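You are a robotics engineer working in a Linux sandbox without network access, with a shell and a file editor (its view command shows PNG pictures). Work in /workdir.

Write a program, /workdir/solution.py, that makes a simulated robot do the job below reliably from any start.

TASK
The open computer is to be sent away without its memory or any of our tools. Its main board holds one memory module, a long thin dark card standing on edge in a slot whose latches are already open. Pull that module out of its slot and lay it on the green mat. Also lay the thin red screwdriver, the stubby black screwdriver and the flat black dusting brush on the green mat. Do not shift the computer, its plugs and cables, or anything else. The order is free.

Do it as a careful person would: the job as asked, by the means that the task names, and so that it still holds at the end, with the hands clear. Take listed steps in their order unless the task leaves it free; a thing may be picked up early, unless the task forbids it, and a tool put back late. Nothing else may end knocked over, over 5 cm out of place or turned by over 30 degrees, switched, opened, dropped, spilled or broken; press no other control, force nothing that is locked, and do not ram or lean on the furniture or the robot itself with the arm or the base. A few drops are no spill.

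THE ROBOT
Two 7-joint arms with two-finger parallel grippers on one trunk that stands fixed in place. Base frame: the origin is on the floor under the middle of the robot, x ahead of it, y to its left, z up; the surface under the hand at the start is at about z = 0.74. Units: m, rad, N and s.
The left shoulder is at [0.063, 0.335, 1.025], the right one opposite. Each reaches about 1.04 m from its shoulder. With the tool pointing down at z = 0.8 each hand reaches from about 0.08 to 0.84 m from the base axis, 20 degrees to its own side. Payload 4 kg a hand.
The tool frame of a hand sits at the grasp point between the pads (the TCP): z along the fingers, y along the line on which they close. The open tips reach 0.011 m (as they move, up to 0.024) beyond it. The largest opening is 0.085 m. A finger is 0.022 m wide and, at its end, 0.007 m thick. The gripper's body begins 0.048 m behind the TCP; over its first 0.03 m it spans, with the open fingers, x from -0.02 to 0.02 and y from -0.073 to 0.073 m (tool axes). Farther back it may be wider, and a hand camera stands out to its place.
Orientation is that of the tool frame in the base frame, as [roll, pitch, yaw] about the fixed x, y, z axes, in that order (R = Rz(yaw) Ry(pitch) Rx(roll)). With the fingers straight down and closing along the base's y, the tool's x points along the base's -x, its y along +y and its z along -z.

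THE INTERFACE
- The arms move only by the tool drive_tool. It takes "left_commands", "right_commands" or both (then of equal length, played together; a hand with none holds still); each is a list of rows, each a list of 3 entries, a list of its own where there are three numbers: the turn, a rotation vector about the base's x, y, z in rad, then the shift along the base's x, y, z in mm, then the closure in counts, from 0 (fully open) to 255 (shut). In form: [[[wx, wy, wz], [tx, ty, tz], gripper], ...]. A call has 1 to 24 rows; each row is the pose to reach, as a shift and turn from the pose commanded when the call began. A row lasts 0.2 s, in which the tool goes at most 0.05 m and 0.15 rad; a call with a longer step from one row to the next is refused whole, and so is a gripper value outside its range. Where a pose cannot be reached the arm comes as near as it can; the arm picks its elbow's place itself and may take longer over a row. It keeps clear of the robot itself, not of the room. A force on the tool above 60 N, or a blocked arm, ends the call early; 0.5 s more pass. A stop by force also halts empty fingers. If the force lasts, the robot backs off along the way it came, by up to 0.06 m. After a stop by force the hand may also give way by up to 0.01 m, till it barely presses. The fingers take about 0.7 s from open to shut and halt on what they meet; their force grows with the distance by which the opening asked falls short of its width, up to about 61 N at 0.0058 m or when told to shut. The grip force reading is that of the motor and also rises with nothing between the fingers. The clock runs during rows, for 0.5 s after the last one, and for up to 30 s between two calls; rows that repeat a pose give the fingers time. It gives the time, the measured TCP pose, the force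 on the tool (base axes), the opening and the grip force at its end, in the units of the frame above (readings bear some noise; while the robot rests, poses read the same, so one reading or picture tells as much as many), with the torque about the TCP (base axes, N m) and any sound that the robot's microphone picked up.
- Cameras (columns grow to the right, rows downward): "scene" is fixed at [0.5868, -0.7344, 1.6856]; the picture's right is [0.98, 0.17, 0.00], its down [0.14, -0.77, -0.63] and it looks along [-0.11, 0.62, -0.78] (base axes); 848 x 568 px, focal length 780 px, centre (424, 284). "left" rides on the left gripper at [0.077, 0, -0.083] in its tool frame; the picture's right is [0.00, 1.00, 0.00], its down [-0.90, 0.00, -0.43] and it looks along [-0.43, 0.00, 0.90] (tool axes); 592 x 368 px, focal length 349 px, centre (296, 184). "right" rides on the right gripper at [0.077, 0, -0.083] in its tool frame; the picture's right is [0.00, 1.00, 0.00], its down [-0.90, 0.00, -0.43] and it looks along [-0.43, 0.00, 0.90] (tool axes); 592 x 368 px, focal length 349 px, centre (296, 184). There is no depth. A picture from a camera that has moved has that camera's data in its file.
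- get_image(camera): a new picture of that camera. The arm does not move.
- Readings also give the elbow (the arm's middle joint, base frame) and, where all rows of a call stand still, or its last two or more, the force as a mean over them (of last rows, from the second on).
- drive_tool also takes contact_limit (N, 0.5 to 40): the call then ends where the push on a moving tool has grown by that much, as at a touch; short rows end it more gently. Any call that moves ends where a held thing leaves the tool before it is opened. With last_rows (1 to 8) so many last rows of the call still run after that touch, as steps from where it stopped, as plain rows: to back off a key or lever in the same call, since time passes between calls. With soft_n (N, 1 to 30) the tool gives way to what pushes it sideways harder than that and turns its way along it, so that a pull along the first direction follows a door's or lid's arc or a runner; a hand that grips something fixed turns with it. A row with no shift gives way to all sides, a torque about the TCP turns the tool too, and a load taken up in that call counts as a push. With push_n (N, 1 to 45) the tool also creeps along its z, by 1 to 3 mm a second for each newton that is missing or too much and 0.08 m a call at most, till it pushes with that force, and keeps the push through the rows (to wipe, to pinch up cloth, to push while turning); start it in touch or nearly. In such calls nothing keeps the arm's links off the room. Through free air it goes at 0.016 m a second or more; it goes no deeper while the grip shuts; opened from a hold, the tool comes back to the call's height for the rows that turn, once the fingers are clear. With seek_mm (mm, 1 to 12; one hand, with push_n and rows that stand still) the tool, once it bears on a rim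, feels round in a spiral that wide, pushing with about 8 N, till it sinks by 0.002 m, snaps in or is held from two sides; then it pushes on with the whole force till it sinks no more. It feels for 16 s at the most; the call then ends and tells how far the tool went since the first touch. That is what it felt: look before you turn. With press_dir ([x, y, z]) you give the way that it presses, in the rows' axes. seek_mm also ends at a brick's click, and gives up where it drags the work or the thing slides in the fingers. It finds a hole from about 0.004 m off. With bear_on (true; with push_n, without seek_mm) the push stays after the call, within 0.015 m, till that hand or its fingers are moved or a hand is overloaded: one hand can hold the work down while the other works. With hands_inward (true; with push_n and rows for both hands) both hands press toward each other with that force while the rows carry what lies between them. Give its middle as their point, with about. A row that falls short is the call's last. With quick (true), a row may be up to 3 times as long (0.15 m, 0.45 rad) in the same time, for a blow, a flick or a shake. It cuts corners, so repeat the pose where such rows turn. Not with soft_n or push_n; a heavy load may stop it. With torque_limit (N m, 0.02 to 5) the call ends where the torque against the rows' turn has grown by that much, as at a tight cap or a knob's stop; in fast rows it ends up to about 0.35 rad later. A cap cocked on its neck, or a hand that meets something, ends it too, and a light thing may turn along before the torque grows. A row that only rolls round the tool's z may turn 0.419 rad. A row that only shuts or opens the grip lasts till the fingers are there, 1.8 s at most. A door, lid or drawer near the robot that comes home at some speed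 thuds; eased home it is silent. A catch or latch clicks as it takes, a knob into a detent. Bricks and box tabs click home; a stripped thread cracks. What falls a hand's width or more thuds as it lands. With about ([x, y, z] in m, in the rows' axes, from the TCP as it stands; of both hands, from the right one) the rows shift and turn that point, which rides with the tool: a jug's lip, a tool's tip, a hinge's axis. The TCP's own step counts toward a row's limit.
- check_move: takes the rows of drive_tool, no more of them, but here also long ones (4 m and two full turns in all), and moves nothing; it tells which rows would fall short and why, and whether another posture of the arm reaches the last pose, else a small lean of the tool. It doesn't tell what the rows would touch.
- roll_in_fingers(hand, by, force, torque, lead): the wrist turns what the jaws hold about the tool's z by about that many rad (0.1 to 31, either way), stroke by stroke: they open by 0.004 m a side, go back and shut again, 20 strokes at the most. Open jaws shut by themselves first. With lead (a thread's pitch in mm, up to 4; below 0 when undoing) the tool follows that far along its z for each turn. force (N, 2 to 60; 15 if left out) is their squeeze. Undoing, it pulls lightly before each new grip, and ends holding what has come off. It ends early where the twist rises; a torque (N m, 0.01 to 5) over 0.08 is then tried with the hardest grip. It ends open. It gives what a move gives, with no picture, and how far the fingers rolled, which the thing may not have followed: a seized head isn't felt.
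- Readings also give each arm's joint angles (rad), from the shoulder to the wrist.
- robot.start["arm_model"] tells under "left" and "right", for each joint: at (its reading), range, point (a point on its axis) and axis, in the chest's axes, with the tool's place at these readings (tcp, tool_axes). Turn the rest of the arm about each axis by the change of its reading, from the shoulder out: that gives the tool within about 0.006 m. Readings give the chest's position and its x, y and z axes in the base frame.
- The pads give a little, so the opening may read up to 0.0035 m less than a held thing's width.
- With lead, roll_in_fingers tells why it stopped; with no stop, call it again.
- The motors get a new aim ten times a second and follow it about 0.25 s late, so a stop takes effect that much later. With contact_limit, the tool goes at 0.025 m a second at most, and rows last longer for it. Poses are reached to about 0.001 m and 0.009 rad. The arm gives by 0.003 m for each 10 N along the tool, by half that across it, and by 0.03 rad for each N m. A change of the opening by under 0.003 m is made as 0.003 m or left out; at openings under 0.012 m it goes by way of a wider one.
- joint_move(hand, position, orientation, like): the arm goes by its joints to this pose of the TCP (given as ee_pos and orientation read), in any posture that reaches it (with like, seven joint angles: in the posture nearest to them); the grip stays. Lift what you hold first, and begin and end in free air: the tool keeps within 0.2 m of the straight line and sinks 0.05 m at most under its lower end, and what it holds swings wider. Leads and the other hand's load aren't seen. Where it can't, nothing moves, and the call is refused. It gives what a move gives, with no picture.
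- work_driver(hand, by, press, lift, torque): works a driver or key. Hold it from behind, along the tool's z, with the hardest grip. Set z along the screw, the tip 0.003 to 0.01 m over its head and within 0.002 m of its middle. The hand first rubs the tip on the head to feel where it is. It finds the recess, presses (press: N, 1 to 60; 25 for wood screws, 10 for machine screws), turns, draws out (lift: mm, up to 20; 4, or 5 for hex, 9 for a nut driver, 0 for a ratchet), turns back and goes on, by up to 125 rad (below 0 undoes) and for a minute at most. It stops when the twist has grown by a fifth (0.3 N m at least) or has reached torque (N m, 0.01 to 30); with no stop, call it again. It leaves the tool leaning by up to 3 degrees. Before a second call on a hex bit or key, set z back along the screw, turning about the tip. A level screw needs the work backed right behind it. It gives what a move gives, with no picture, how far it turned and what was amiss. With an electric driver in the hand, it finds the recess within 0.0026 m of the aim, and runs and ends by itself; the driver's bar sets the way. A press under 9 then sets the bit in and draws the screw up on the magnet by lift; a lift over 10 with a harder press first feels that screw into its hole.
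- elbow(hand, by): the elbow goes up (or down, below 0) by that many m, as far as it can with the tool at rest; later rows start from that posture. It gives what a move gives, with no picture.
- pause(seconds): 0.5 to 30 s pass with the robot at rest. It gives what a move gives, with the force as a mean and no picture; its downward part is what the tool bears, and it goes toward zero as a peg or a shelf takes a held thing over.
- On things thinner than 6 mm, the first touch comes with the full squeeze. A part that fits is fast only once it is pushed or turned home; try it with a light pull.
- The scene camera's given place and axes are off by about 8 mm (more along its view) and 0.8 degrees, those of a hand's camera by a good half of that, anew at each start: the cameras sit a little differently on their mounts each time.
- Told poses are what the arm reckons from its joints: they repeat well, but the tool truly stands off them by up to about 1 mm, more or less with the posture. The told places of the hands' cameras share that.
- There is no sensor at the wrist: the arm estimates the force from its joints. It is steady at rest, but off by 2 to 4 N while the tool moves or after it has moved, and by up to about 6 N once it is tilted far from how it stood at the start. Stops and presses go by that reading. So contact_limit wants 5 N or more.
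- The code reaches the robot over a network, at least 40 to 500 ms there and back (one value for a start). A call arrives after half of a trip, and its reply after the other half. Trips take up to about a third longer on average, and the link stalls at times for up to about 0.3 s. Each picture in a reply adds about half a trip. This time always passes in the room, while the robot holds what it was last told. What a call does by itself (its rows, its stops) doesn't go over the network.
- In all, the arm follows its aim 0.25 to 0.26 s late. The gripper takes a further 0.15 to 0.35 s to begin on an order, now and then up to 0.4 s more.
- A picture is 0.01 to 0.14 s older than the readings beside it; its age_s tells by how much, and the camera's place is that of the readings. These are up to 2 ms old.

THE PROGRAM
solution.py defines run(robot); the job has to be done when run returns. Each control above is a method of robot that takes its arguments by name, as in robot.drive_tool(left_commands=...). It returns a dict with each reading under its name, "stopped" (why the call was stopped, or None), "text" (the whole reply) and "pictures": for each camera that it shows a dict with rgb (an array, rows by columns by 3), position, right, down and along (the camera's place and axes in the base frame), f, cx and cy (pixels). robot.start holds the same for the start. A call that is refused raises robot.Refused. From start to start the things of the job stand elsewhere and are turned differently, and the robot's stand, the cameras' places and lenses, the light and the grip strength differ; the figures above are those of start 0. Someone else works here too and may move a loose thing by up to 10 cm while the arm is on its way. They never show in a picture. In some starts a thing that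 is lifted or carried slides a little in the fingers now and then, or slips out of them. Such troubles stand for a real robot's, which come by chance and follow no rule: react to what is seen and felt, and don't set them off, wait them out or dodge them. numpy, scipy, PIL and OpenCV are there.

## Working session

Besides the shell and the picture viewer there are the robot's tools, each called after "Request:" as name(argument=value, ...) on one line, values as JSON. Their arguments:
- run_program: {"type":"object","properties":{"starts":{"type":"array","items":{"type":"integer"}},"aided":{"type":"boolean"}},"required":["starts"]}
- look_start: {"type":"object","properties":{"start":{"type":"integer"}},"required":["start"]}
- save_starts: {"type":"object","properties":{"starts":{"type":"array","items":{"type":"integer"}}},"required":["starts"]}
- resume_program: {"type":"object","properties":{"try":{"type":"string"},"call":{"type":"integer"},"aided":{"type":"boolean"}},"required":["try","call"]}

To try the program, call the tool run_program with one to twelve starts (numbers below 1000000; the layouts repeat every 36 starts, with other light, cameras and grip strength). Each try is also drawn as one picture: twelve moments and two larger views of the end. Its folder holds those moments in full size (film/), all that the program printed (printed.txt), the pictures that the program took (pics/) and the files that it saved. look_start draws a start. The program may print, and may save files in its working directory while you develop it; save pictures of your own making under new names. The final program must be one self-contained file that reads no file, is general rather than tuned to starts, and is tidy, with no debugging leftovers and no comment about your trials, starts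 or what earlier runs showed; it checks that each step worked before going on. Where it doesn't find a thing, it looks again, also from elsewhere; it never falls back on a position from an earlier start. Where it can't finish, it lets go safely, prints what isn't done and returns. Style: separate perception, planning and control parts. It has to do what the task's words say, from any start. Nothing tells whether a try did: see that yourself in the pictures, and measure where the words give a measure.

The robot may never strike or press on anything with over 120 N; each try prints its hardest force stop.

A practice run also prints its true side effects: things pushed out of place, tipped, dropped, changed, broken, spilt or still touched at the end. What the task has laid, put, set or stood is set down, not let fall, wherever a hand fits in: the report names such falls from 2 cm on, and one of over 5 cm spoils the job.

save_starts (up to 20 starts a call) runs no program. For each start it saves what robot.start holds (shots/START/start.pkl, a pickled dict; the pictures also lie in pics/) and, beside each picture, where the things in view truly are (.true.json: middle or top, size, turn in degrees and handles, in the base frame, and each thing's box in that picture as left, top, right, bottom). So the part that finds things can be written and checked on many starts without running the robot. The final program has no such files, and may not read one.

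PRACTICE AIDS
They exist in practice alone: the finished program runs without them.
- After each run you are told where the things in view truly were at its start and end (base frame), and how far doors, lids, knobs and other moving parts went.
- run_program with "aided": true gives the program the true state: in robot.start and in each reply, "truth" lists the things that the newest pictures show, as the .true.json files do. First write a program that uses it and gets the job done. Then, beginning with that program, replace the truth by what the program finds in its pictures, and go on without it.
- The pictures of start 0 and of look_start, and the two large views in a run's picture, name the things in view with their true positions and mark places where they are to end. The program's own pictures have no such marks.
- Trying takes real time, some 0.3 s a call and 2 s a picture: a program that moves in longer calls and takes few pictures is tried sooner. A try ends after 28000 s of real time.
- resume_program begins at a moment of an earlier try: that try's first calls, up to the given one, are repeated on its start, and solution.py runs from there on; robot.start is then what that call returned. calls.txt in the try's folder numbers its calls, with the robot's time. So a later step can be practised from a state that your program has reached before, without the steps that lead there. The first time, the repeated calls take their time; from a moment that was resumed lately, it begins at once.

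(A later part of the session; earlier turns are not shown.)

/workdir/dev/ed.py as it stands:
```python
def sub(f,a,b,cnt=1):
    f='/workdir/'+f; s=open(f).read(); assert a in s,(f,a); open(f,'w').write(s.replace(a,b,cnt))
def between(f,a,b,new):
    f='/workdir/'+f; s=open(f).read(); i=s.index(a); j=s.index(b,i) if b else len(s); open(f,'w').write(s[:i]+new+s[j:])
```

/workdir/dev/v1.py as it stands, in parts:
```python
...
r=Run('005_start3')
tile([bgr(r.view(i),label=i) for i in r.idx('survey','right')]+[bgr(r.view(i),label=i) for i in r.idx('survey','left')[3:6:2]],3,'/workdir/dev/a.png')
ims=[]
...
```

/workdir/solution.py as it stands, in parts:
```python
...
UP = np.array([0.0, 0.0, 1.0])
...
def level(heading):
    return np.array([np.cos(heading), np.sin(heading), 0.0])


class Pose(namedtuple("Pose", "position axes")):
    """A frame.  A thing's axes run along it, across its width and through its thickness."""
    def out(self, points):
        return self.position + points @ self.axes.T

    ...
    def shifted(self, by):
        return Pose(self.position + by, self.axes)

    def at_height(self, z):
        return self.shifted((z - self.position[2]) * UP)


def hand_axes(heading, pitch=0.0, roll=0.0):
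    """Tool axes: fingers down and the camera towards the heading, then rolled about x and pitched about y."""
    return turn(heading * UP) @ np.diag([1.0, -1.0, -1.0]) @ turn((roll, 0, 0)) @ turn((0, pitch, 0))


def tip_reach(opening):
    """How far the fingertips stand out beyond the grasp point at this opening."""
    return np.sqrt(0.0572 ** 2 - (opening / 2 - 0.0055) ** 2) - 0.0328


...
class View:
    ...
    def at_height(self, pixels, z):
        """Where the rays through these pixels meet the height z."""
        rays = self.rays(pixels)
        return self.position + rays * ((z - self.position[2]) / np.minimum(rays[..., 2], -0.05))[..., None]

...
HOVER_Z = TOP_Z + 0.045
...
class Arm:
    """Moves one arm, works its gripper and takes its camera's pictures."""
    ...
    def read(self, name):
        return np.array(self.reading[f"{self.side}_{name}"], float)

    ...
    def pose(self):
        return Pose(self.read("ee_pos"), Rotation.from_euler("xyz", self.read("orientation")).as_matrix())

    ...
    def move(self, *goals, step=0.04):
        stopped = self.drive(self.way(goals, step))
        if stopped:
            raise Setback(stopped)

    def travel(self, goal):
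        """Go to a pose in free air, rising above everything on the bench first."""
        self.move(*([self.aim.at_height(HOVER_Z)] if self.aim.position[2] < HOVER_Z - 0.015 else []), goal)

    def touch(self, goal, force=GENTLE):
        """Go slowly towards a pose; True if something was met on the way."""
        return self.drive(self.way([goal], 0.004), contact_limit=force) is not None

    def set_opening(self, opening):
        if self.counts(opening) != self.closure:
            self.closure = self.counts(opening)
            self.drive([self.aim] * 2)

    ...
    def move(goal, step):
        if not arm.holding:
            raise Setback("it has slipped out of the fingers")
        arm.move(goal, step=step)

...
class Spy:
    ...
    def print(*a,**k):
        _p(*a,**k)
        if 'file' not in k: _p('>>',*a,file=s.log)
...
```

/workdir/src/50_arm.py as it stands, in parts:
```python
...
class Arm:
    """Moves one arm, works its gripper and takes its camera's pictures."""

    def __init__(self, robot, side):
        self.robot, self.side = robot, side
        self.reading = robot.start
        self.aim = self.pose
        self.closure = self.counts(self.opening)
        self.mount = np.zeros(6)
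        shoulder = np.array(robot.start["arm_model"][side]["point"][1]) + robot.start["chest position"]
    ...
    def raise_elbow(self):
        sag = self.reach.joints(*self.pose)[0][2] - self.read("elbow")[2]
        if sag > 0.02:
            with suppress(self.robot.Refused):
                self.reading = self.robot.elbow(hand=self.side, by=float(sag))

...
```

```bash
cd /workdir && tail -4 runs/013_start88/log.txt | cut -c1-250; cat > dev/probe.py <<'E'

def run(robot):
    A=Arm(robot,'left'); 
    def truth():
        r=robot.get_image(camera='left'); t=[t for t in r['truth'] if t['name'].startswith('four')]
        return t[0] if t else None
    A.travel(A.aim.at_height(0.92)); A.set_opening(0.05)
    for st,pitch,roll,op,low in VARS:
        A.set_opening(0.05); t=truth(); c=np.array(t['centre']); yaw=np.radians((t['yaw']+90)%180); al=level(yaw)
        ax=hand_axes(yaw+np.pi,np.radians(-pitch),np.radians(roll))
        at=lambda dz,o: Pose(c+st/1000*al+dz*UP-ax[:,2]*tip_reach(o),ax)
        A.travel(at(0,0).at_height(HOVER_Z)); A.set_opening(0.004 if low else op/1000)
        tip=lambda: ((A.pose.out(np.array([0,0,tip_reach(A.opening)]))-c-st/1000*al)*1000).round(1).tolist()
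        rep=lambda n: f" {n} {tip()} F{A.read('ft_force').round().tolist()} op{1000*A.opening:.1f}"+(' CLICK' if A.reading.get('heard') else '')
        s=f'{st,pitch,roll,op,low} {t["centre"]} {t["yaw"]} {t["tilt"]} Z{ax[:,2].round(2)}\n  '
        A.move(at(0.07,0),step=0.02)
        if low:
            A.touch(at(0.005,0.004),20); s+=rep('down'); A.set_opening(op/1000); s+=rep('open')
        A.touch(at(-0.006,0.03),25); s+=rep('low')
        A.set_opening(0); s+=rep('shut')+f" g{A.read('gripper_force')}"
        A.touch(A.aim.shifted(0.012*UP),25); t=truth(); s+=f' LIFT {t and t["centre"]}'
        A.touch(A.aim.shifted(-0.008*UP),8); A.set_opening(op/1000-0.003)
        print(s); A.move(A.aim.shifted(0.06*UP),step=0.005); A.move(A.aim.at_height(0.93),step=0.02)
VARS=[(50,5,0,42,1),(50,5,0,42,0),(40,5,0,38,1),(45,10,5,42,1),(-50,15,0,42,1),(-55,20,0,38,1),(25,0,0,38,1)]
E
cat src/*.py dev/probe.py > solution.py
```

```text
-- close memory module
  335.0 drive l [0.3999, -0.2057, 0.9694] F [0.6, 0.0, -0.7] op 0.0389 0.1 q [0.9, 0.7, -0.2, 1.2, 0.2, 1.0, -0.6]   
>> the arm fell short
cpu 63.503808492999994
```

Request:
resume_program(try="011_start88", call=73, aided=true)

```text
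start 88: the program ran to its end; ended at 400 s after 104 calls; force stops 0; side effects: cooler pin was changed; picture: runs/015_start88/film.png
truly, at the start (base frame, m): four gigabyte memory module middle [0.461, -0.214, 0.773], turned 0.0 degrees; green antistatic mat top [0.66, 0.22, 0.742], turned 0.0 degrees; small red screwdriver middle [0.395, -0.208, 0.807], turned 0.0 degrees; dusting brush middle [0.611, -0.172, 0.907], turned 98.0 degrees; stubby screwdriver middle [0.402, -0.077, 0.911], turned 158.0 degrees; wrist strap clip middle [0.282, -0.335, 0.86], turned -180.0 degrees; cooler fan middle [0.395, -0.225, 0.794], turned to -0.0 degrees (shut 0.0, open 360.0); yellow disk power wires middle [0.507, -0.308, 0.821]; fan lead middle [0.436, -0.208, 0.793]; power supply fan middle [0.375, -0.102, 0.822], turned to -0.0 degrees (shut 0.0, open 360.0); red disk power wires middle [0.51, -0.308, 0.816]; yellow and red power wires middle [0.494, -0.199, 0.808]; yellow and orange power wires middle [0.495, -0.192, 0.81]; grey and black power wires middle [0.494, -0.206, 0.807]; wrapped sata cable middle [0.504, -0.324, 0.816]; red power wires middle [0.494, -0.213, 0.806]
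truly, at the end (base frame, m): four gigabyte memory module middle [0.455, -0.214, 0.764], turned 171.0 degrees; green antistatic mat top [0.66, 0.22, 0.742], turned 0.0 degrees; small red screwdriver middle [0.379, -0.218, 0.807], turned 41.0 degrees; dusting brush middle [0.612, -0.173, 0.907], turned 99.0 degrees; yellow and orange power wires middle [0.503, -0.191, 0.809]; yellow and red power wires middle [0.501, -0.199, 0.807]; grey and black power wires middle [0.499, -0.206, 0.807]; yellow and black power wires middle [0.502, -0.194, 0.807]; black and brown power wires middle [0.5, -0.201, 0.806]; red power wires middle [0.497, -0.213, 0.806]; purple and black power wires middle [0.498, -0.209, 0.805]; red and black power wires middle [0.497, -0.22, 0.805]; black and green power wires middle [0.497, -0.216, 0.804]; orange and blue power wires middle [0.497, -0.222, 0.803]; red and black power wires middle [0.497, -0.227, 0.804]; orange power wires middle [0.497, -0.229, 0.801]
truly, parts that move: cooler fan turns from 0 (shut) to 360 (open) degrees: -0 at the start, -15.8 to 55.4 on the way, 46.7 at the end; power supply fan turns from 0 (shut) to 360 (open) degrees: -0 at the start, -0 to -0 on the way, 0 at the end; upper front twist pin of the cooler turns from 0 (shut) to 90 (open) degrees: -0 at the start, -0 to 36.7 on the way, 32.7 at the end; upper rear twist pin of the cooler turns from 0 (shut) to 90 (open) degrees: 0 at the start, 0 to 0 on the way, 0 at the end; lower front twist pin of the cooler turns from 0 (shut) to 90 (open) degrees: 0 at the start, 0 to 0 on the way, 0 at the end; lower rear twist pin of the cooler turns from 0 (shut) to 90 (open) degrees: 0 at the start, 0 to 0 on the way, 0 at the end; upper latch of the inner memory slot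 turns from 0 (shut) to 28 (open) degrees: 28 at the start, 28 to 28 on the way, 28 at the end; upper latch of the outer memory slot turns from 0 (shut) to 28 (open) degrees: 28 at the start, 28 to 28 on the way, 28 at the end
(50, 5, 0, 42, 1) [0.452, -0.211, 0.764] 180.0 90 Z[ 0.    0.09 -1.  ]
   down [1.2, 0.6, 19.4] F[0.0, -2.0, 0.0] op4.0 open [0.3, -0.2, 21.2] F[1.0, -1.0, -1.0] op41.9 low [0.5, -0.6, 21.1] F[1.0, 0.0, -0.0] op41.9 shut [0.5, -0.1, 19.4] F[1.0, 0.0, -1.0] op0.0 g33.7 LIFT [0.452, -0.211, 0.764]
(50, 5, 0, 42, 0) [0.452, -0.211, 0.764] 180.0 90 Z[ 0.    0.09 -1.  ]
   low [0.6, -0.6, 20.8] F[0.0, 1.0, 1.0] op41.9 shut [0.2, 0.1, 19.0] F[2.0, 2.0, -2.0] op0.0 g35.7 LIFT [0.452, -0.211, 0.764]
(40, 5, 0, 38, 1) [0.452, -0.211, 0.764] 180.0 90 Z[ 0.    0.09 -1.  ]
   down [0.1, 0.1, 5.2] F[1.0, -1.0, -1.0] op3.6 open [-0.2, 1.6, 6.5] F[1.0, 4.0, 1.0] op38.0 low [-0.2, 2.0, 0.2] F[-3.0, 8.0, 8.0] op38.3 shut [-2.1, -3.9, 1.7] F[-4.0, 2.0, 10.0] op0.0 g40.7 LIFT [0.462, -0.213, 0.765]
(45, 10, 5, 42, 1) [0.463, -0.214, 0.765] 179.0 93 Z[ 0.09  0.17 -0.98]
   down [-0.5, 0.1, 4.8] F[0.0, -1.0, -0.0] op4.3 open [-3.4, 1.1, 6.1] F[-4.0, 3.0, -0.0] op42.2 low [1.7, -0.0, 3.4] F[-3.0, 6.0, 9.0] op43.6 shut [-0.7, -4.4, 2.4] F[-4.0, -2.0, 10.0] op0.0 g40.3 LIFT [0.464, -0.214, 0.765]
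(-50, 15, 0, 42, 1) [0.458, -0.214, 0.764] -180.0 93 Z[ 0.    0.26 -0.97]
   down [-34.8, 58.5, 38.8] F[1.0, 0.0, 0.0] op0.0 open [-35.0, 57.7, 40.5] F[0.0, -0.0, 1.0] op42.2 low [-34.5, 56.6, 38.9] F[-0.0, -0.0, 4.0] op42.9 shut [-35.7, 58.0, 38.6] F[-3.0, -2.0, 4.0] op0.0 g40.6 LIFT [0.458, -0.214, 0.764]
(-55, 20, 0, 38, 1) [0.458, -0.214, 0.764] -180.0 93 Z[ 0.    0.34 -0.94]
   down [-44.1, 85.7, 39.7] F[-1.0, -1.0, -0.0] op0.0 open [-44.5, 85.3, 40.5] F[-1.0, -3.0, -1.0] op38.0 low [-38.8, 80.9, 31.1] F[-0.0, 0.0, 2.0] op37.6 shut [-32.0, 83.5, 39.0] F[6.0, 5.0, 14.0] op0.0 g41.0 LIFT [0.458, -0.214, 0.764]
(25, 0, 0, 38, 1) [0.458, -0.214, 0.764] -180.0 93 Z[ 0.  0. -1.]
   down [-0.4, -0.5, 5.0] F[1.0, -0.0, -1.0] op3.3 open [3.9, 0.7, 7.8] F[6.0, 0.0, -1.0] op38.9 low [2.5, -0.7, 5.5] F[0.0, 6.0, 12.0] op39.9 shut [2.0, -1.9, 1.3] F[3.0, 0.0, 7.0] op0.0 g41.1 LIFT [0.455, -0.214, 0.764]
```

```bash
cd /workdir/dev && cat > p.py <<'E'
from ed import *
f='src/50_arm.py'
between(f,'            load = norm(','                drift =','''            relaxed = norm(self.read("ft_force")) < 7
            if self.reading["stopped"] or (relaxed and norm(self.pose.position - self.aim.position) > 0.01):
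                self.aim = self.pose
                return self.reading["stopped"] or "the arm fell short"
            if relaxed:
''')
E
python p.py; cd ..; cat > dev/probe.py <<'E'

def run(robot):
    L,A=Arm(robot,'left'),Arm(robot,'right'); L.travel(L.rest); A.travel(Pose(np.array([0.46,-0.2,0.99]),hand_axes(-np.pi/2))); ims=[]
    def truth():
        r=robot.get_image(camera=A.side); t=[t for t in r['truth'] if t['name'].startswith('four')]; ims.append(r['pictures'][A.side]['rgb'][150:,150:440,::-1])
        return t[0] if t else None
    A.travel(A.aim.at_height(0.92)); A.set_opening(0.05)
    for st,pitch,roll,op,dx,deep in VARS:
        A.set_opening(0.05); t=truth(); c=np.array(t['centre']); yaw=np.radians((t['yaw']+90)%180); al=level(yaw); ims.pop()
        ax=hand_axes(yaw+np.pi,np.radians(-pitch),np.radians(roll))
        at=lambda dz,o,dx=dx: Pose(c+st/1000*al+dz*UP+(dx/1000,0,0)-ax[:,2]*tip_reach(o),ax)
        A.travel(at(0,0).at_height(HOVER_Z)); A.set_opening(0.004); A.raise_elbow()
        tip=lambda: ((A.pose.out(np.array([0,0,tip_reach(A.opening)]))-c-st/1000*al)*1000).round(1).tolist()
        rep=lambda n: f" {n}{'!' if A.reading['stopped'] else ''} {tip()} F{A.read('ft_force').round().astype(int).tolist()} T{A.read('wrist_torque').round(1).tolist()} op{1000*A.opening:.1f}"+(' CLICK' if A.reading.get('heard') else '')
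        s=f'{st,pitch,roll,op,dx,deep} {t["centre"]} {t["yaw"]} {t["tilt"]}\n  '
        A.move(at(0.07,0),step=0.02)
        A.touch(at(0.008,0.004),20); A.set_opening(op/1000); s+=rep('open')
        A.touch(at(-deep/1000,0.03),35); s+=rep('low'); t=truth(); s+=f" tilt {t and t['tilt']}"
        A.set_opening(0); s+=rep('shut')+f" g{A.read('gripper_force')}"; truth()
        A.touch(A.pose.shifted(0.012*UP),40); t=truth(); s+=f' LIFT {t and t["centre"]} {A.opening}'
        A.touch(A.aim.shifted(-0.008*UP),8); A.set_opening(op/1000-0.003)
        print(s); A.move(A.aim.shifted(0.06*UP),step=0.005); A.move(A.aim.at_height(0.93),step=0.02)
    cv2.imwrite('/workdir/dev/a.png',cv2.resize((255*(np.vstack([np.hstack(ims[k:k+3]) for k in range(0,len(ims),3)])/255)**.65).astype(np.uint8),None,fx=1.3,fy=1.3))
VARS=[(42,10,15,29,4,6),(42,10,8,38,0,10),(48,15,8,38,0,10),(42,10,15,29,4,8)]
E
cat src/*.py dev/probe.py > solution.py
```

```text
(no output)
```

Request:
resume_program(try="011_start88", call=73, aided=true)

```text
start 88: the program ran to its end; ended at 333 s after 71 calls; force stops 0; side effects: cooler pin was changed; picture: runs/016_start88/film.png
truly, at the start (base frame, m): four gigabyte memory module middle [0.461, -0.214, 0.773], turned 0.0 degrees; green antistatic mat top [0.66, 0.22, 0.742], turned 0.0 degrees; small red screwdriver middle [0.395, -0.208, 0.807], turned 0.0 degrees; dusting brush middle [0.611, -0.172, 0.907], turned 98.0 degrees; stubby screwdriver middle [0.402, -0.077, 0.911], turned 158.0 degrees; wrist strap clip middle [0.282, -0.335, 0.86], turned -180.0 degrees; cooler fan middle [0.395, -0.225, 0.794], turned to -0.0 degrees (shut 0.0, open 360.0); yellow disk power wires middle [0.507, -0.308, 0.821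]; fan lead middle [0.436, -0.208, 0.793]; power supply fan middle [0.375, -0.102, 0.822], turned to -0.0 degrees (shut 0.0, open 360.0); red disk power wires middle [0.51, -0.308, 0.816]; yellow and red power wires middle [0.494, -0.199, 0.808]; yellow and orange power wires middle [0.495, -0.192, 0.81]; grey and black power wires middle [0.494, -0.206, 0.807]; wrapped sata cable middle [0.504, -0.324, 0.816]; red power wires middle [0.494, -0.213, 0.806]
truly, at the end (base frame, m): four gigabyte memory module middle [0.467, -0.214, 0.766], turned 180.0 degrees; green antistatic mat top [0.66, 0.22, 0.742], turned 0.0 degrees; small red screwdriver middle [0.393, -0.208, 0.807], turned 6.0 degrees; dusting brush middle [0.611, -0.172, 0.907], turned 99.0 degrees; stubby screwdriver middle [0.402, -0.077, 0.911], turned 158.0 degrees; yellow and orange power wires middle [0.498, -0.191, 0.809]; yellow and red power wires middle [0.496, -0.199, 0.808]; yellow and black power wires middle [0.499, -0.193, 0.807]; black and brown power wires middle [0.495, -0.202, 0.806]; grey and black power wires middle [0.495, -0.206, 0.807]; purple and black power wires middle [0.495, -0.208, 0.805]; red power wires middle [0.495, -0.213, 0.806]; black and green power wires middle [0.495, -0.215, 0.803]; red and black power wires middle [0.495, -0.22, 0.804]; orange and blue power wires middle [0.496, -0.222, 0.802]; red and black power wires middle [0.496, -0.226, 0.803]
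truly, parts that move: cooler fan turns from 0 (shut) to 360 (open) degrees: -0 at the start, -0 to -0 on the way, -0 at the end; power supply fan turns from 0 (shut) to 360 (open) degrees: -0 at the start, -0 to -0 on the way, -0 at the end; upper front twist pin of the cooler turns from 0 (shut) to 90 (open) degrees: -0 at the start, -0 to 90 on the way, 90 at the end; upper rear twist pin of the cooler turns from 0 (shut) to 90 (open) degrees: 0 at the start, 0 to 0 on the way, 0 at the end; lower rear twist pin of the cooler turns from 0 (shut) to 90 (open) degrees: 0 at the start, 0 to 0 on the way, 0 at the end; upper latch of the inner memory slot turns from 0 (shut) to 28 (open) degrees: 28 at the start, 28 to 28 on the way, 28 at the end; upper latch of the outer memory slot turns from 0 (shut) to 28 (open) degrees: 28 at the start, 28 to 28 on the way, 28 at the end
(42, 10, 15, 29, 4, 6) [0.452, -0.211, 0.764] 180.0 90
   open [4.5, 1.1, 9.5] F[0, 3, -2] T[-0.0, -0.1, 0.1] op28.7 low [3.8, 1.7, 6.0] F[-1, 4, 26] T[-0.3, 1.2, 0.2] op29.0 tilt 100 shut [-2.6, 1.5, 2.4] F[-11, 1, 23] T[-0.1, 0.3, 0.1] op0.0 g41.1 LIFT [0.457, -0.213, 0.764] 0.0
(42, 10, 8, 38, 0, 10) [0.455, -0.213, 0.764] -180.0 93
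   open [1.5, 2.6, 10.9] F[2, 5, 0] T[0.1, -0.0, -0.0] op38.0 CLICK low [0.9, 3.9, 3.5] F[-4, 7, 24] T[-0.3, -0.2, 0.2] op39.3 tilt 93 shut [-0.5, 2.3, 2.2] F[-6, 4, 26] T[-0.3, 0.2, 0.2] op0.0 g41.1 LIFT [0.467, -0.214, 0.766] 0.0
(48, 15, 8, 38, 0, 10) [0.467, -0.214, 0.766] 180.0 97
   open [-3.1, -0.6, 8.7] F[-2, 0, -3] T[0.1, 0.3, 0.2] op38.0 low [-0.2, 0.9, 2.1] F[-7, 1, 22] T[-0.3, 0.2, 0.2] op39.6 tilt 97 shut [-6.8, 1.2, 2.0] F[-16, -2, 31] T[-0.3, 0.5, 0.1] op0.0 g40.7 LIFT [0.467, -0.214, 0.766] 0.0
(42, 10, 15, 29, 4, 8) [0.467, -0.214, 0.766] 180.0 97
   open [1.9, 0.4, 8.4] F[-3, 2, -2] T[-0.4, -0.2, 0.1] op29.7 low [1.7, 1.1, 3.7] F[-10, 0, 25] T[-0.3, 0.5, 0.2] op30.4 tilt 97 shut [-3.6, 1.4, 1.8] F[-18, -2, 24] T[-0.2, 0.1, 0.0] op0.0 g40.3 LIFT [0.468, -0.214, 0.766] 0.0
```

View /workdir/dev/a.png

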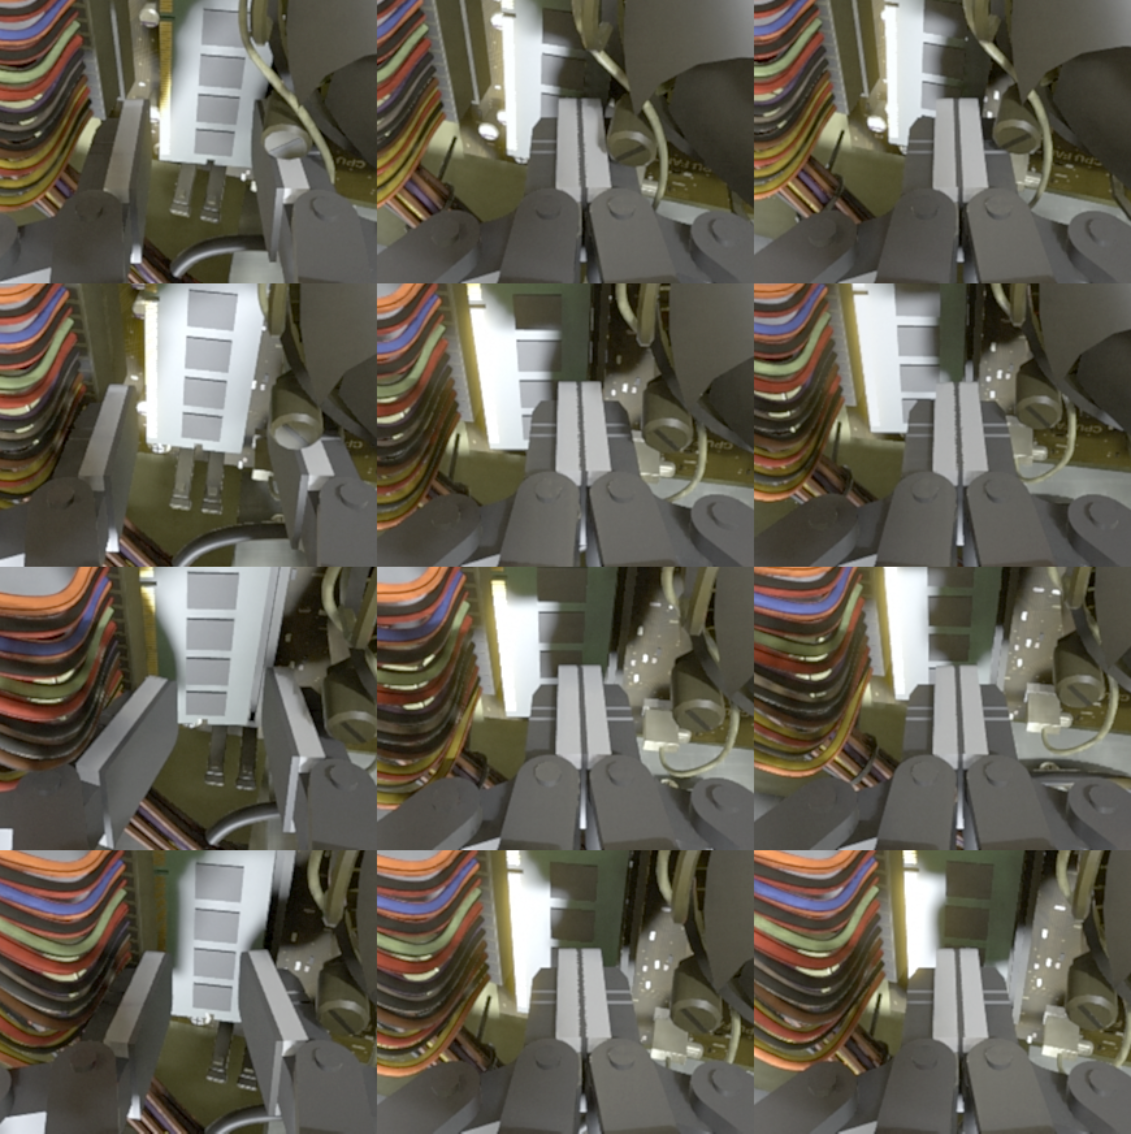

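```bash
cd /workdir; ls; ls dev; wc -l src/*.py; cat src/00_head.py src/10_camera.py src/20_maps.py
```

```text
all.py
dev
pics
runs
shots
solution.py
src
src_v1
src_v2
start0
a.png
aided.py
b.png
ba.py
base.py
c.png
cache.py
cases.json
cases0.json
cases1.json
cov.py
d1.py
d2.py
d3.py
d4.py
data.py
drop.py
e1.py
e2.py
e3.py
e4.py
e5.py
e6.py
e7.py
e8.py
e9.py
ed.py
f1.py
f2.py
f3.py
f4.py
hand.py
kin.py
lb
lg
ll
m1.py
mk
mkres
mkres.py
mont.py
o0
o1
p.py
par
probe.py
resume.py
rp.py
show.py
slip.py
spy.py
summ.py
t1.py
t2.py
t3.py
t4.py
t5.py
t6.py
v1.py
v2.py
v3.py
v4.py
v5.py
v6.py
v7.py
v8.py
v9.py
  155 src/00_head.py
  168 src/10_camera.py
  127 src/20_maps.py
  263 src/30_find.py
  246 src/40_plan.py
  113 src/50_arm.py
  213 src/60_job.py
 1285 total
"""Take the memory module and three tools out of an open computer and lay them on the green mat.

Perception calibrates the hand cameras, maps the bench by stereo and fits the things' shapes to the
pictures.  Planning picks an arm, a grasp and a free place on the mat.  Control carries that out with
guarded moves and checks each step.  Units are m, rad and N, in the robot's base frame.
"""
import functools
import heapq
import itertools
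from collections import namedtuple
from contextlib import suppress

import cv2
import numpy as np
from numpy.linalg import norm
from scipy import fft, ndimage, optimize
from scipy.spatial.transform import Rotation

# ======================================================================
# Geometry of the robot and of the things
# ======================================================================

UP = np.array([0.0, 0.0, 1.0])
BENCH_Z, TOP_Z = 0.74, 0.945
BENCH_AREA = ((0.12, 1.05), (-0.66, 0.60))
UPPER_ARM, FOREARM, WRIST_TO_TCP = 0.421, 0.314, 0.3095
FULL_OPENING = 0.085
CAMERA_AT = np.array([0.077, 0.0, -0.083])
CAMERA_AXES = np.column_stack([(0, 1, 0), (-0.9028, 0, -0.43), (-0.43, 0, 0.9028)])
HAND_BOXES = [((-0.040, 0.040), (-0.028, 0.028), (-0.300, -0.078)),
              ((-0.024, 0.024), (-0.045, 0.045), (-0.300, -0.078)),
              ((-0.066, -0.040), (-0.022, 0.022), (-0.125, -0.072)),
              ((0.040, 0.106), (-0.022, 0.022), (-0.120, -0.070)),
              ((0.040, 0.104), (-0.048, 0.048), (-0.170, -0.120))]


def unit(vectors):
    return vectors / np.maximum(norm(vectors, axis=-1, keepdims=True), 1e-12)


def turn(vector):
    return Rotation.from_rotvec(np.array(vector, float)).as_matrix()


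def wrap(angle):
    return (angle + np.pi) % (2 * np.pi) - np.pi


def bearing(vector):
    return np.arctan2(vector[..., 1], vector[..., 0])


def level(heading):
    return np.array([np.cos(heading), np.sin(heading), 0.0])


class Pose(namedtuple("Pose", "position axes")):
    """A frame.  A thing's axes run along it, across its width and through its thickness."""

    def out(self, points):
        return self.position + points @ self.axes.T

    def into(self, points):
        return (points - self.position) @ self.axes

    def shifted(self, by):
        return Pose(self.position + by, self.axes)

    def at_height(self, z):
        return self.shifted((z - self.position[2]) * UP)


def hand_axes(heading, pitch=0.0, roll=0.0):
    """Tool axes: fingers down and the camera towards the heading, then rolled about x and pitched about y."""
    return turn(heading * UP) @ np.diag([1.0, -1.0, -1.0]) @ turn((roll, 0, 0)) @ turn((0, pitch, 0))


def tip_reach(opening):
    """How far the fingertips stand out beyond the grasp point at this opening."""
    return np.sqrt(0.0572 ** 2 - (opening / 2 - 0.0055) ** 2) - 0.0328


def finger_boxes(opening):
    """Both fingers with their links, as (x, y, z) ranges in the tool frame."""
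    half, tip = opening / 2, tip_reach(opening)
    one = [((-0.011, 0.011), (half, half + 0.007), (tip - 0.038, tip)),
           ((-0.009, 0.009), (half, half + 0.013), (tip - 0.038, tip - 0.005)),
           ((-0.018, 0.018), (half, half + 0.024), (tip - 0.055, tip - 0.038)),
           ((-0.019, 0.019), (half, half + 0.036), (tip - 0.065, tip - 0.046)),
           ((-0.020, 0.020), (half, min(half + 0.052, 0.073)), (tip - 0.075, tip - 0.058)),
           ((-0.020, 0.020), (0.0, 0.073), (-0.080, -0.048))]
    return one + [(x, (-y[1], -y[0]), z) for x, y, z in one]


ALL_TINTS = [(15, 35, 15), (-100, 100, 0), (-50, -50, 100)]
Patch = namedtuple("Patch", "start end darkness sides", defaults=[(-1, 1)])


class Shape:
    """A long thing, in mm: its half width along its length, where and how wide it is gripped, and its looks.

    A patch is a stretch of it with a visible border; its sides are given as shares of the half width.
    Its darkness runs from 1 (always darker than its surroundings) over 0 (either way) to -1 (always
    lighter), when the colour channels are mixed by the tint and capped at the lightest.
    """

    def __init__(self, name, profile, thickness, grips, patches, tints=ALL_TINTS, lightest=np.inf):
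        self.name = name
        self.stations, self.half_widths = np.array(profile, float).T / 1000
        self.round = thickness is None
        self.thickness = 2 * self.half_widths.max() if self.round else thickness / 1000
        self.grips = np.array(grips, float) / 1000
        self.patches = patches
        self.tints, self.lightest = np.array(tints, np.float32), lightest

    def half_width(self, station):
        return np.interp(station, self.stations, self.half_widths)

    def half_thickness(self, station):
        return self.half_width(station) if self.round else np.full_like(station, self.thickness / 2)

    def holds(self, points, margin):
        """Which points, given in the thing's frame, lie in it."""
        along, across, through = np.abs(points[:, 0]), np.abs(points[:, 1]), np.abs(points[:, 2])
        return ((along < self.stations[-1] + margin) & (across < self.half_width(points[:, 0]) + margin)
                & (through < self.half_thickness(points[:, 0]) + margin))

    def body(self, spacing=0.005):
        """Points that fill the thing, in its own frame."""
        along = np.arange(self.stations[0], self.stations[-1] + spacing / 2, spacing)
        shares = np.linspace(-1, 1, 3 + int(2 * self.half_widths.max() / spacing))
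        return np.concatenate([np.column_stack([along, a * self.half_width(along), b * self.half_thickness(along)])
                               for a in shares for b in (-1, 1)])


STUBBY = Shape("stubby black screwdriver",
               [(-47.5, 3), (-46.6, 8), (-44.8, 12.5), (-41.8, 16), (-38.5, 17.5), (-26, 17.2), (-15, 16.2), (-6, 12.8),
                (-2.5, 12.7), (2.5, 13.9), (4.5, 12.3), (5.8, 7), (5.9, 3.1), (43.5, 3.1), (47.5, 1)],
               None, [(-26, 35), (-32, 35), (-20, 35)],
               [Patch(-47.5, 5.8, 0.05), Patch(5.9, 33, -0.3), Patch(33, 47.5, 0.4)])
RED = Shape("thin red screwdriver",  # its handle looks alike from both ends, so either end may bear the shaft
            [(-69, 1.3), (-26.3, 1.5), (-26.2, 4.1), (-18, 5.5), (0, 6), (18, 5.5), (26.2, 4.1), (26.3, 1.5),
             (69, 1.3)],
            None, [(0, 12), (7, 12), (-7, 12), (14, 12), (-14, 12)], [Patch(-26.2, 26.2, 1)],
            tints=[(-10, 10, 0), (0, -10, 10)], lightest=-0.6)
BRUSH = Shape("dusting brush",
              [(-77, 4.5), (-12, 6.2), (15.5, 13.2), (18.9, 12), (19.1, 14.5), (77, 14.8)],
              8, [(30, 30), (4, 22), (-26, 12), (-42, 12)], [Patch(-77, 18.9, 0.4), Patch(19.1, 43, -0.4), Patch(43, 72.5, 0.4)])
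MODULE = Shape("memory module", [(-66.5, 15), (66.5, 15)],
               3.2, [(offset, 30) for offset in (0, 6, -6, 12, -12, 18, -18, 24, -24, 30, -30, 40, -40, 50, -50)],
               [Patch(-66.5, 66.5, 0), Patch(-64.3, 64.3, -0.7, (0.73, 1))]
               + [Patch(chip - 5.2, chip + 5.2, 0.6 * (chip < 0), (-0.59, 0.23))  # a white label may cover four chips
                  for chip in (-55.9, -41.7, -27.5, -13.3, 13.3, 27.5, 41.7, 55.9)])


# ======================================================================
# Perception: cameras and stereo
# ======================================================================

class View:
    """One picture with its camera's pose, corrected for how the camera sits on its mount."""

    def __init__(self, picture, opening, mount=np.zeros(6)):
        self.rgb = np.ascontiguousarray(picture["rgb"], dtype=np.uint8)
        self.size = self.rgb.shape[1::-1]
        self.f = float(picture["f"])
        self.K = np.array([[self.f, 0, picture["cx"] - 0.5], [0, self.f, picture["cy"] - 0.5], [0, 0, 1]])
        self.told_position = np.array(picture["position"], float)
        told = np.column_stack([picture["right"], picture["down"], picture["along"]])
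        self.told_axes = Rotation.from_matrix(told).as_matrix()
        self.opening = opening
        self.hidden_below = np.zeros(self.rgb.shape[:2], np.float32)
        self.set_mount(mount)

    def tone(self):
        """The picture with its shadows lifted and its grain smoothed."""
        return cv2.GaussianBlur(cv2.LUT(self.rgb, np.linspace(0, 1, 256, dtype=np.float32) ** 0.6), (0, 0), 0.7)

    def grey(self):
        return self.tone().mean(axis=2)

    def set_mount(self, mount):
        self.position = self.told_position + self.told_axes @ mount[:3]
        self.axes = self.told_axes @ turn(mount[3:])
        self.clear = self._clear_of_fingers(mount)

    def _clear_of_fingers(self, mount):
        """Mask of the pixels that the hand's own fingers leave free."""
        mask = np.ones(self.rgb.shape[:2], np.uint8)
        origin, axes = CAMERA_AT + CAMERA_AXES @ mount[:3], CAMERA_AXES @ turn(mount[3:])
        margin = 0.002 if mount.any() else 0.008
        for box in finger_boxes(self.opening):
            corners = np.array(list(itertools.product(*[(lo - margin, hi + margin) for lo, hi in box])))
            pixels = (corners - origin) @ axes @ self.K.T
            pixels = pixels[:, :2] / np.maximum(pixels[:, 2:], 0.01)
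            cv2.fillConvexPoly(mask, cv2.convexHull(pixels.astype(np.int32)), 0)
        return mask

    def project(self, points):
        pixels = (points - self.position) @ (self.axes @ self.K.T)
        return pixels[..., :2] / np.maximum(pixels[..., 2:], 1e-3)

    def rays(self, pixels):
        pixels = np.asarray(pixels, float)
        ones = np.ones(pixels.shape[:-1] + (1,))
        return unit(np.concatenate([pixels, ones], axis=-1) @ (self.axes @ np.linalg.inv(self.K)).T)

    def at_height(self, pixels, z):
        """Where the rays through these pixels meet the height z."""
        rays = self.rays(pixels)
        return self.position + rays * ((z - self.position[2]) / np.minimum(rays[..., 2], -0.05))[..., None]

    def from_level(self, z):
        """Homography from (x, y) on the level z to pixels."""
        plane = np.column_stack([(1, 0, 0), (0, 1, 0), np.array([0, 0, z]) - self.position])
        return self.K @ self.axes.T @ plane

    def sees(self, points):
        pixels = self.project(points)
        return ((sample(self.clear, pixels, cv2.INTER_NEAREST) > 0)
                & (sample(self.hidden_below, pixels, cv2.INTER_NEAREST) < points[..., 2]))


def sample(image, pixels, mode=cv2.INTER_LINEAR):
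    """The image's values at an array of pixel positions; zero outside it."""
    flat = np.clip(pixels, -9, 9000).astype(np.float32).reshape(-1, 2)
    padded = np.concatenate([flat, np.zeros((256 - len(flat) % 256, 2), np.float32)])
    values = cv2.remap(image, padded.reshape(-1, 256, 2), None, mode)
    return values.reshape((-1,) + image.shape[2:])[:len(flat)].reshape(pixels.shape[:-1] + image.shape[2:])


def match_features(views):
    """Feature matches between all pairs of views, as view numbers and rays in the cameras' own axes."""
    sift = cv2.SIFT_create(1500, contrastThreshold=0.015, enable_precise_upscale=True)
    found = []
    for view in views:
        keys, codes = sift.detectAndCompute((255 * view.grey()).astype(np.uint8), view.clear)
        pixels = np.array([key.pt + (1,) for key in keys]).reshape(-1, 3)
        found.append((unit(pixels @ np.linalg.inv(view.K).T), codes))
    pairs, rays = [], []
    for i, j in itertools.combinations(range(len(views)), 2):
        if min(len(found[i][0]), len(found[j][0])) < 2:
            continue
        for best, second in cv2.BFMatcher().knnMatch(found[i][1], found[j][1], k=2):
            if best.distance < 0.72 * second.distance:
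                pairs.append((i, j))
                rays.append((found[i][0][best.queryIdx], found[j][0][best.trainIdx]))
    return np.array(pairs, int).reshape(-1, 2), np.array(rays).reshape(-1, 2, 3)


def calibrate_mount(views):
    """Shift and turn of a hand camera on its mount that make matched rays meet; None if unsure."""
    pairs, own_rays = match_features(views)
    positions = np.array([view.told_position for view in views])[pairs]
    axes = np.array([view.told_axes for view in views])[pairs]

    def misses(mount):
        origins = positions + axes @ mount[:3]
        rays = np.einsum("nkij,nkj->nki", axes, own_rays @ turn(mount[3:]).T)
        base = origins[:, 1] - origins[:, 0]
        spread = np.sqrt((np.cross(base[:, None], rays) ** 2).sum(axis=(1, 2))) + 1e-9
        return views[0].f * (base * np.cross(rays[:, 0], rays[:, 1])).sum(axis=1) / spread

    mount = np.zeros(6)
    for tolerance in (6.0, 2.0, 0.8, 0.4):
        good = np.abs(misses(mount)) < 4 * tolerance
        if good.sum() < 80:
            return None
        mount = optimize.least_squares(lambda m: np.concatenate([misses(m)[good], 30 * m]), mount,
                                       loss="cauchy", f_scale=tolerance, x_scale=0.01).x
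    return mount


def sweep_heights(view, views, levels):
    """For each pixel of a view, the height at which two of the other views look most like it.

    The height is 0 where the view shows a blank surface, and NaN where no match is found.
    """
    def mean(image):
        return cv2.blur(image, (7, 7))

    def apart(other):
        aims = [one.at_height(one.K[:2, 2], levels.mean()) for one in (view, other)]
        return norm(other.position - view.position) + norm(aims[1] - aims[0])

    others = [(other, other.grey()) for other in sorted(views, key=apart)[1:8]]
    own = view.grey()
    own_mean = mean(own)
    own_spread = np.maximum(mean(own * own) - own_mean ** 2, 0)
    likeness = np.zeros(own.shape + levels.shape, np.float16)
    for k, z in enumerate(levels):
        to_level = np.linalg.inv(view.from_level(z))
        first = second = 0
        for other, picture in others:
            warp = other.from_level(z) @ to_level
            grey = cv2.warpPerspective(picture, warp, view.size, flags=cv2.INTER_LINEAR | cv2.WARP_INVERSE_MAP)
            seen = cv2.warpPerspective(other.clear, warp, view.size, flags=cv2.INTER_NEAREST | cv2.WARP_INVERSE_MAP)
            grey_mean = mean(grey)
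            spread = np.maximum(mean(grey * grey) - grey_mean ** 2, 0)
            shared = mean(grey * own) - grey_mean * own_mean
            match = cv2.erode(seen, np.ones((7, 7), np.uint8)) * 2 * shared / (spread + own_spread + 4e-5)
            first, second = np.maximum(first, match), np.maximum(second, np.minimum(first, match))
        likeness[..., k] = (first + second) / 2
    best = np.clip(likeness.argmax(axis=2), 1, len(levels) - 2)
    below, peak, above = cv2.split(np.take_along_axis(likeness, best[..., None] + (-1, 0, 1), 2).astype(np.float32))
    between = 0.5 * (above - below) / np.maximum(2 * peak - above - below, 1e-6)
    sure = (peak > 0.65) & (peak >= np.maximum(above, below)) & (view.clear > 0)
    unsure = np.where(own_spread < 2e-4, 0, np.nan)
    return np.where(sure, levels[best] + between * (levels[1] - levels[0]), unsure).astype(np.float32)


def agreed_points(views, heights, tolerance):
    """The points above the bench on which the height maps of at least three views agree."""
    cloud = []
    for view, height in zip(views, heights):
        rows, columns = np.nonzero(height > BENCH_Z + 0.003)
        points = view.at_height(np.column_stack([columns, rows]), height[rows, columns])
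        votes = sum(np.abs(sample(h, v.project(points), cv2.INTER_NEAREST) - points[:, 2]) < tolerance
                    for v, h in zip(views, heights))
        cloud.append(points[votes >= 3].astype(np.float32))
    return np.concatenate(cloud)


# ======================================================================
# Perception: the bench and the mat
# ======================================================================

class Grid:
    """Square cells over a piece of the bench; rows run along y and columns along x."""

    def __init__(self, area, cell):
        self.origin, self.cell = np.array([area[0][0], area[1][0]]), cell
        self.size = tuple(int((high - low) / cell) + 1 for low, high in area)
        self.shape = self.size[::-1]
        self.to_level = np.array([[cell, 0, self.origin[0]], [0, cell, self.origin[1]], [0, 0, 1]])

    def cells(self, points):
        columns, rows = np.moveaxis(np.rint((points[..., :2] - self.origin) / self.cell).astype(int), -1, 0)
        return np.clip(rows, 0, self.shape[0] - 1), np.clip(columns, 0, self.shape[1] - 1)

    def points(self, rows, columns, z):
        x, y = self.origin[0] + self.cell * columns, self.origin[1] + self.cell * rows
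        return np.stack([x, y, z + np.zeros_like(x)], axis=-1)

    def rectify(self, view, image, z):
        """One of a view's images as it would look from straight above if all lay at the height z."""
        return cv2.warpPerspective(image, view.from_level(z) @ self.to_level, self.size,
                                   flags=cv2.INTER_LINEAR | cv2.WARP_INVERSE_MAP)


class Relief:
    """The surfaces that stereo has found on the bench, as a point cloud."""
    GRID = Grid(BENCH_AREA, 0.002)

    def __init__(self):
        self.cloud = np.zeros((0, 3), np.float32)

    def update(self, views, step):
        """Add what these views show, drop what they look through, and mark in them what the relief hides."""
        levels = np.arange(BENCH_Z - 3 * step, TOP_Z + 2 * step, step)
        measured = [sweep_heights(view, views, levels) for view in views]
        outdated = sum(v.sees(self.cloud) & (sample(h, v.project(self.cloud), cv2.INTER_NEAREST) < self.cloud[:, 2] + step)
                       for v, h in zip(views, measured)) >= 3
        self.cloud = without_strays(np.concatenate([self.cloud[~outdated], agreed_points(views, measured, step)]))
        self.shade(views)

    def shade(self, views):
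        heights = self.heights()
        for view, z in itertools.product(views, np.arange(BENCH_Z + 0.04, TOP_Z, 0.005)):
            ahead = cv2.warpPerspective(heights, view.from_level(z) @ self.GRID.to_level, view.size)
            view.hidden_below[ahead > z] = z - 0.04

    def remove(self, shape, pose):
        self.cloud = self.cloud[~shape.holds(pose.into(self.cloud), 0.005)]

    def heights(self):
        tops = np.full(self.GRID.shape, BENCH_Z, np.float32)
        np.maximum.at(tops, self.GRID.cells(self.cloud), self.cloud[:, 2])
        return ndimage.grey_closing(tops, size=3)

    def ground(self, point):
        """The spot of the relief under a point."""
        around = point + 0.003 * (np.indices((15, 15, 1)).T - 7)
        return np.append(point[:2], np.median(self.heights()[self.GRID.cells(around)]))


def without_strays(cloud, cell=0.003):
    """The cloud within the bench's area, without detached clumps; the higher one floats, the larger it has to be."""
    (x_low, x_high), (y_low, y_high) = BENCH_AREA
    cloud = cloud[((cloud[:, :2] > (x_low, y_low)) & (cloud[:, :2] < (x_high, y_high))).all(axis=1)]
    if not len(cloud):
        return cloud
    index = ((cloud - cloud.min(axis=0)) / cell).astype(np.int16)
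    filled = np.zeros(index.max(axis=0) + 1, bool)
    filled[tuple(index.T)] = True
    clumps = ndimage.label(filled, np.ones((3, 3, 3)))[0]
    sizes = np.bincount(clumps[filled])[clumps[tuple(index.T)]]
    return cloud[sizes > 20 + 600 * (cloud[:, 2] - BENCH_Z)]


def greenness(view):
    red, green, blue = cv2.split(view.tone())
    return (((green - red) > 0.13 * green + 0.01) & (green > blue)).astype(np.float32)


class Mat:
    """The green mat: its extent, its bare spots, and the largest free circle that it had at first."""
    GRID = Grid(BENCH_AREA, 0.002)
    TOP = BENCH_Z + 0.002

    def __init__(self):
        self.bare = np.zeros(self.GRID.shape, bool)
        self.extent = np.zeros(self.GRID.shape, np.uint8)
        self.middle, self.radius = np.zeros(3), 0.0

    def update(self, views):
        masks = [(view.clear * (view.hidden_below < self.TOP)).astype(np.float32) for view in views]
        seen = sum(self.GRID.rectify(view, mask, self.TOP) for view, mask in zip(views, masks))
        green = sum(self.GRID.rectify(view, greenness(view) * mask, self.TOP) for view, mask in zip(views, masks))
        self.bare = np.where(seen > 1.5, green > 0.6 * seen, self.bare)
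        patches, count = ndimage.label(ndimage.binary_opening(self.bare, iterations=2))
        if count:
            rows, columns = np.nonzero(patches == 1 + np.bincount(patches.ravel())[1:].argmax())
            cv2.fillConvexPoly(self.extent, cv2.convexHull(np.column_stack([columns, rows]).astype(np.int32)), 1)
        room = self.room()
        if room.max() > self.radius:
            self.middle = self.GRID.points(*np.nonzero(room > 0.9 * room.max()), self.TOP).mean(axis=0)
            self.radius = room.max()

    def cover(self, shape, pose):
        self.bare[self.GRID.cells(pose.out(shape.body(0.002)))] = False

    def room(self):
        """How far each spot is from the mat's edge and from what lies on it."""
        return ndimage.distance_transform_edt(self.bare & (self.extent > 0)) * self.GRID.cell

    def off_centre(self, points):
        """How far points lie outside the free middle part of the mat."""
        return np.maximum(np.abs(points - self.middle)[..., :2].max(axis=-1) - 0.9 * self.radius, 0)

    def lies_under(self, points):
        return bool(self.extent[self.GRID.cells(points)].all())

    def bears(self, shape, pose):
        """Whether the thing lies flat and wholly on the mat."""
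        body = pose.out(shape.body())
        top = pose.position[2] + shape.thickness / 2 if shape.round else body[:, 2].max()
        return top < self.TOP + shape.thickness + 0.008 and self.lies_under(body)
```

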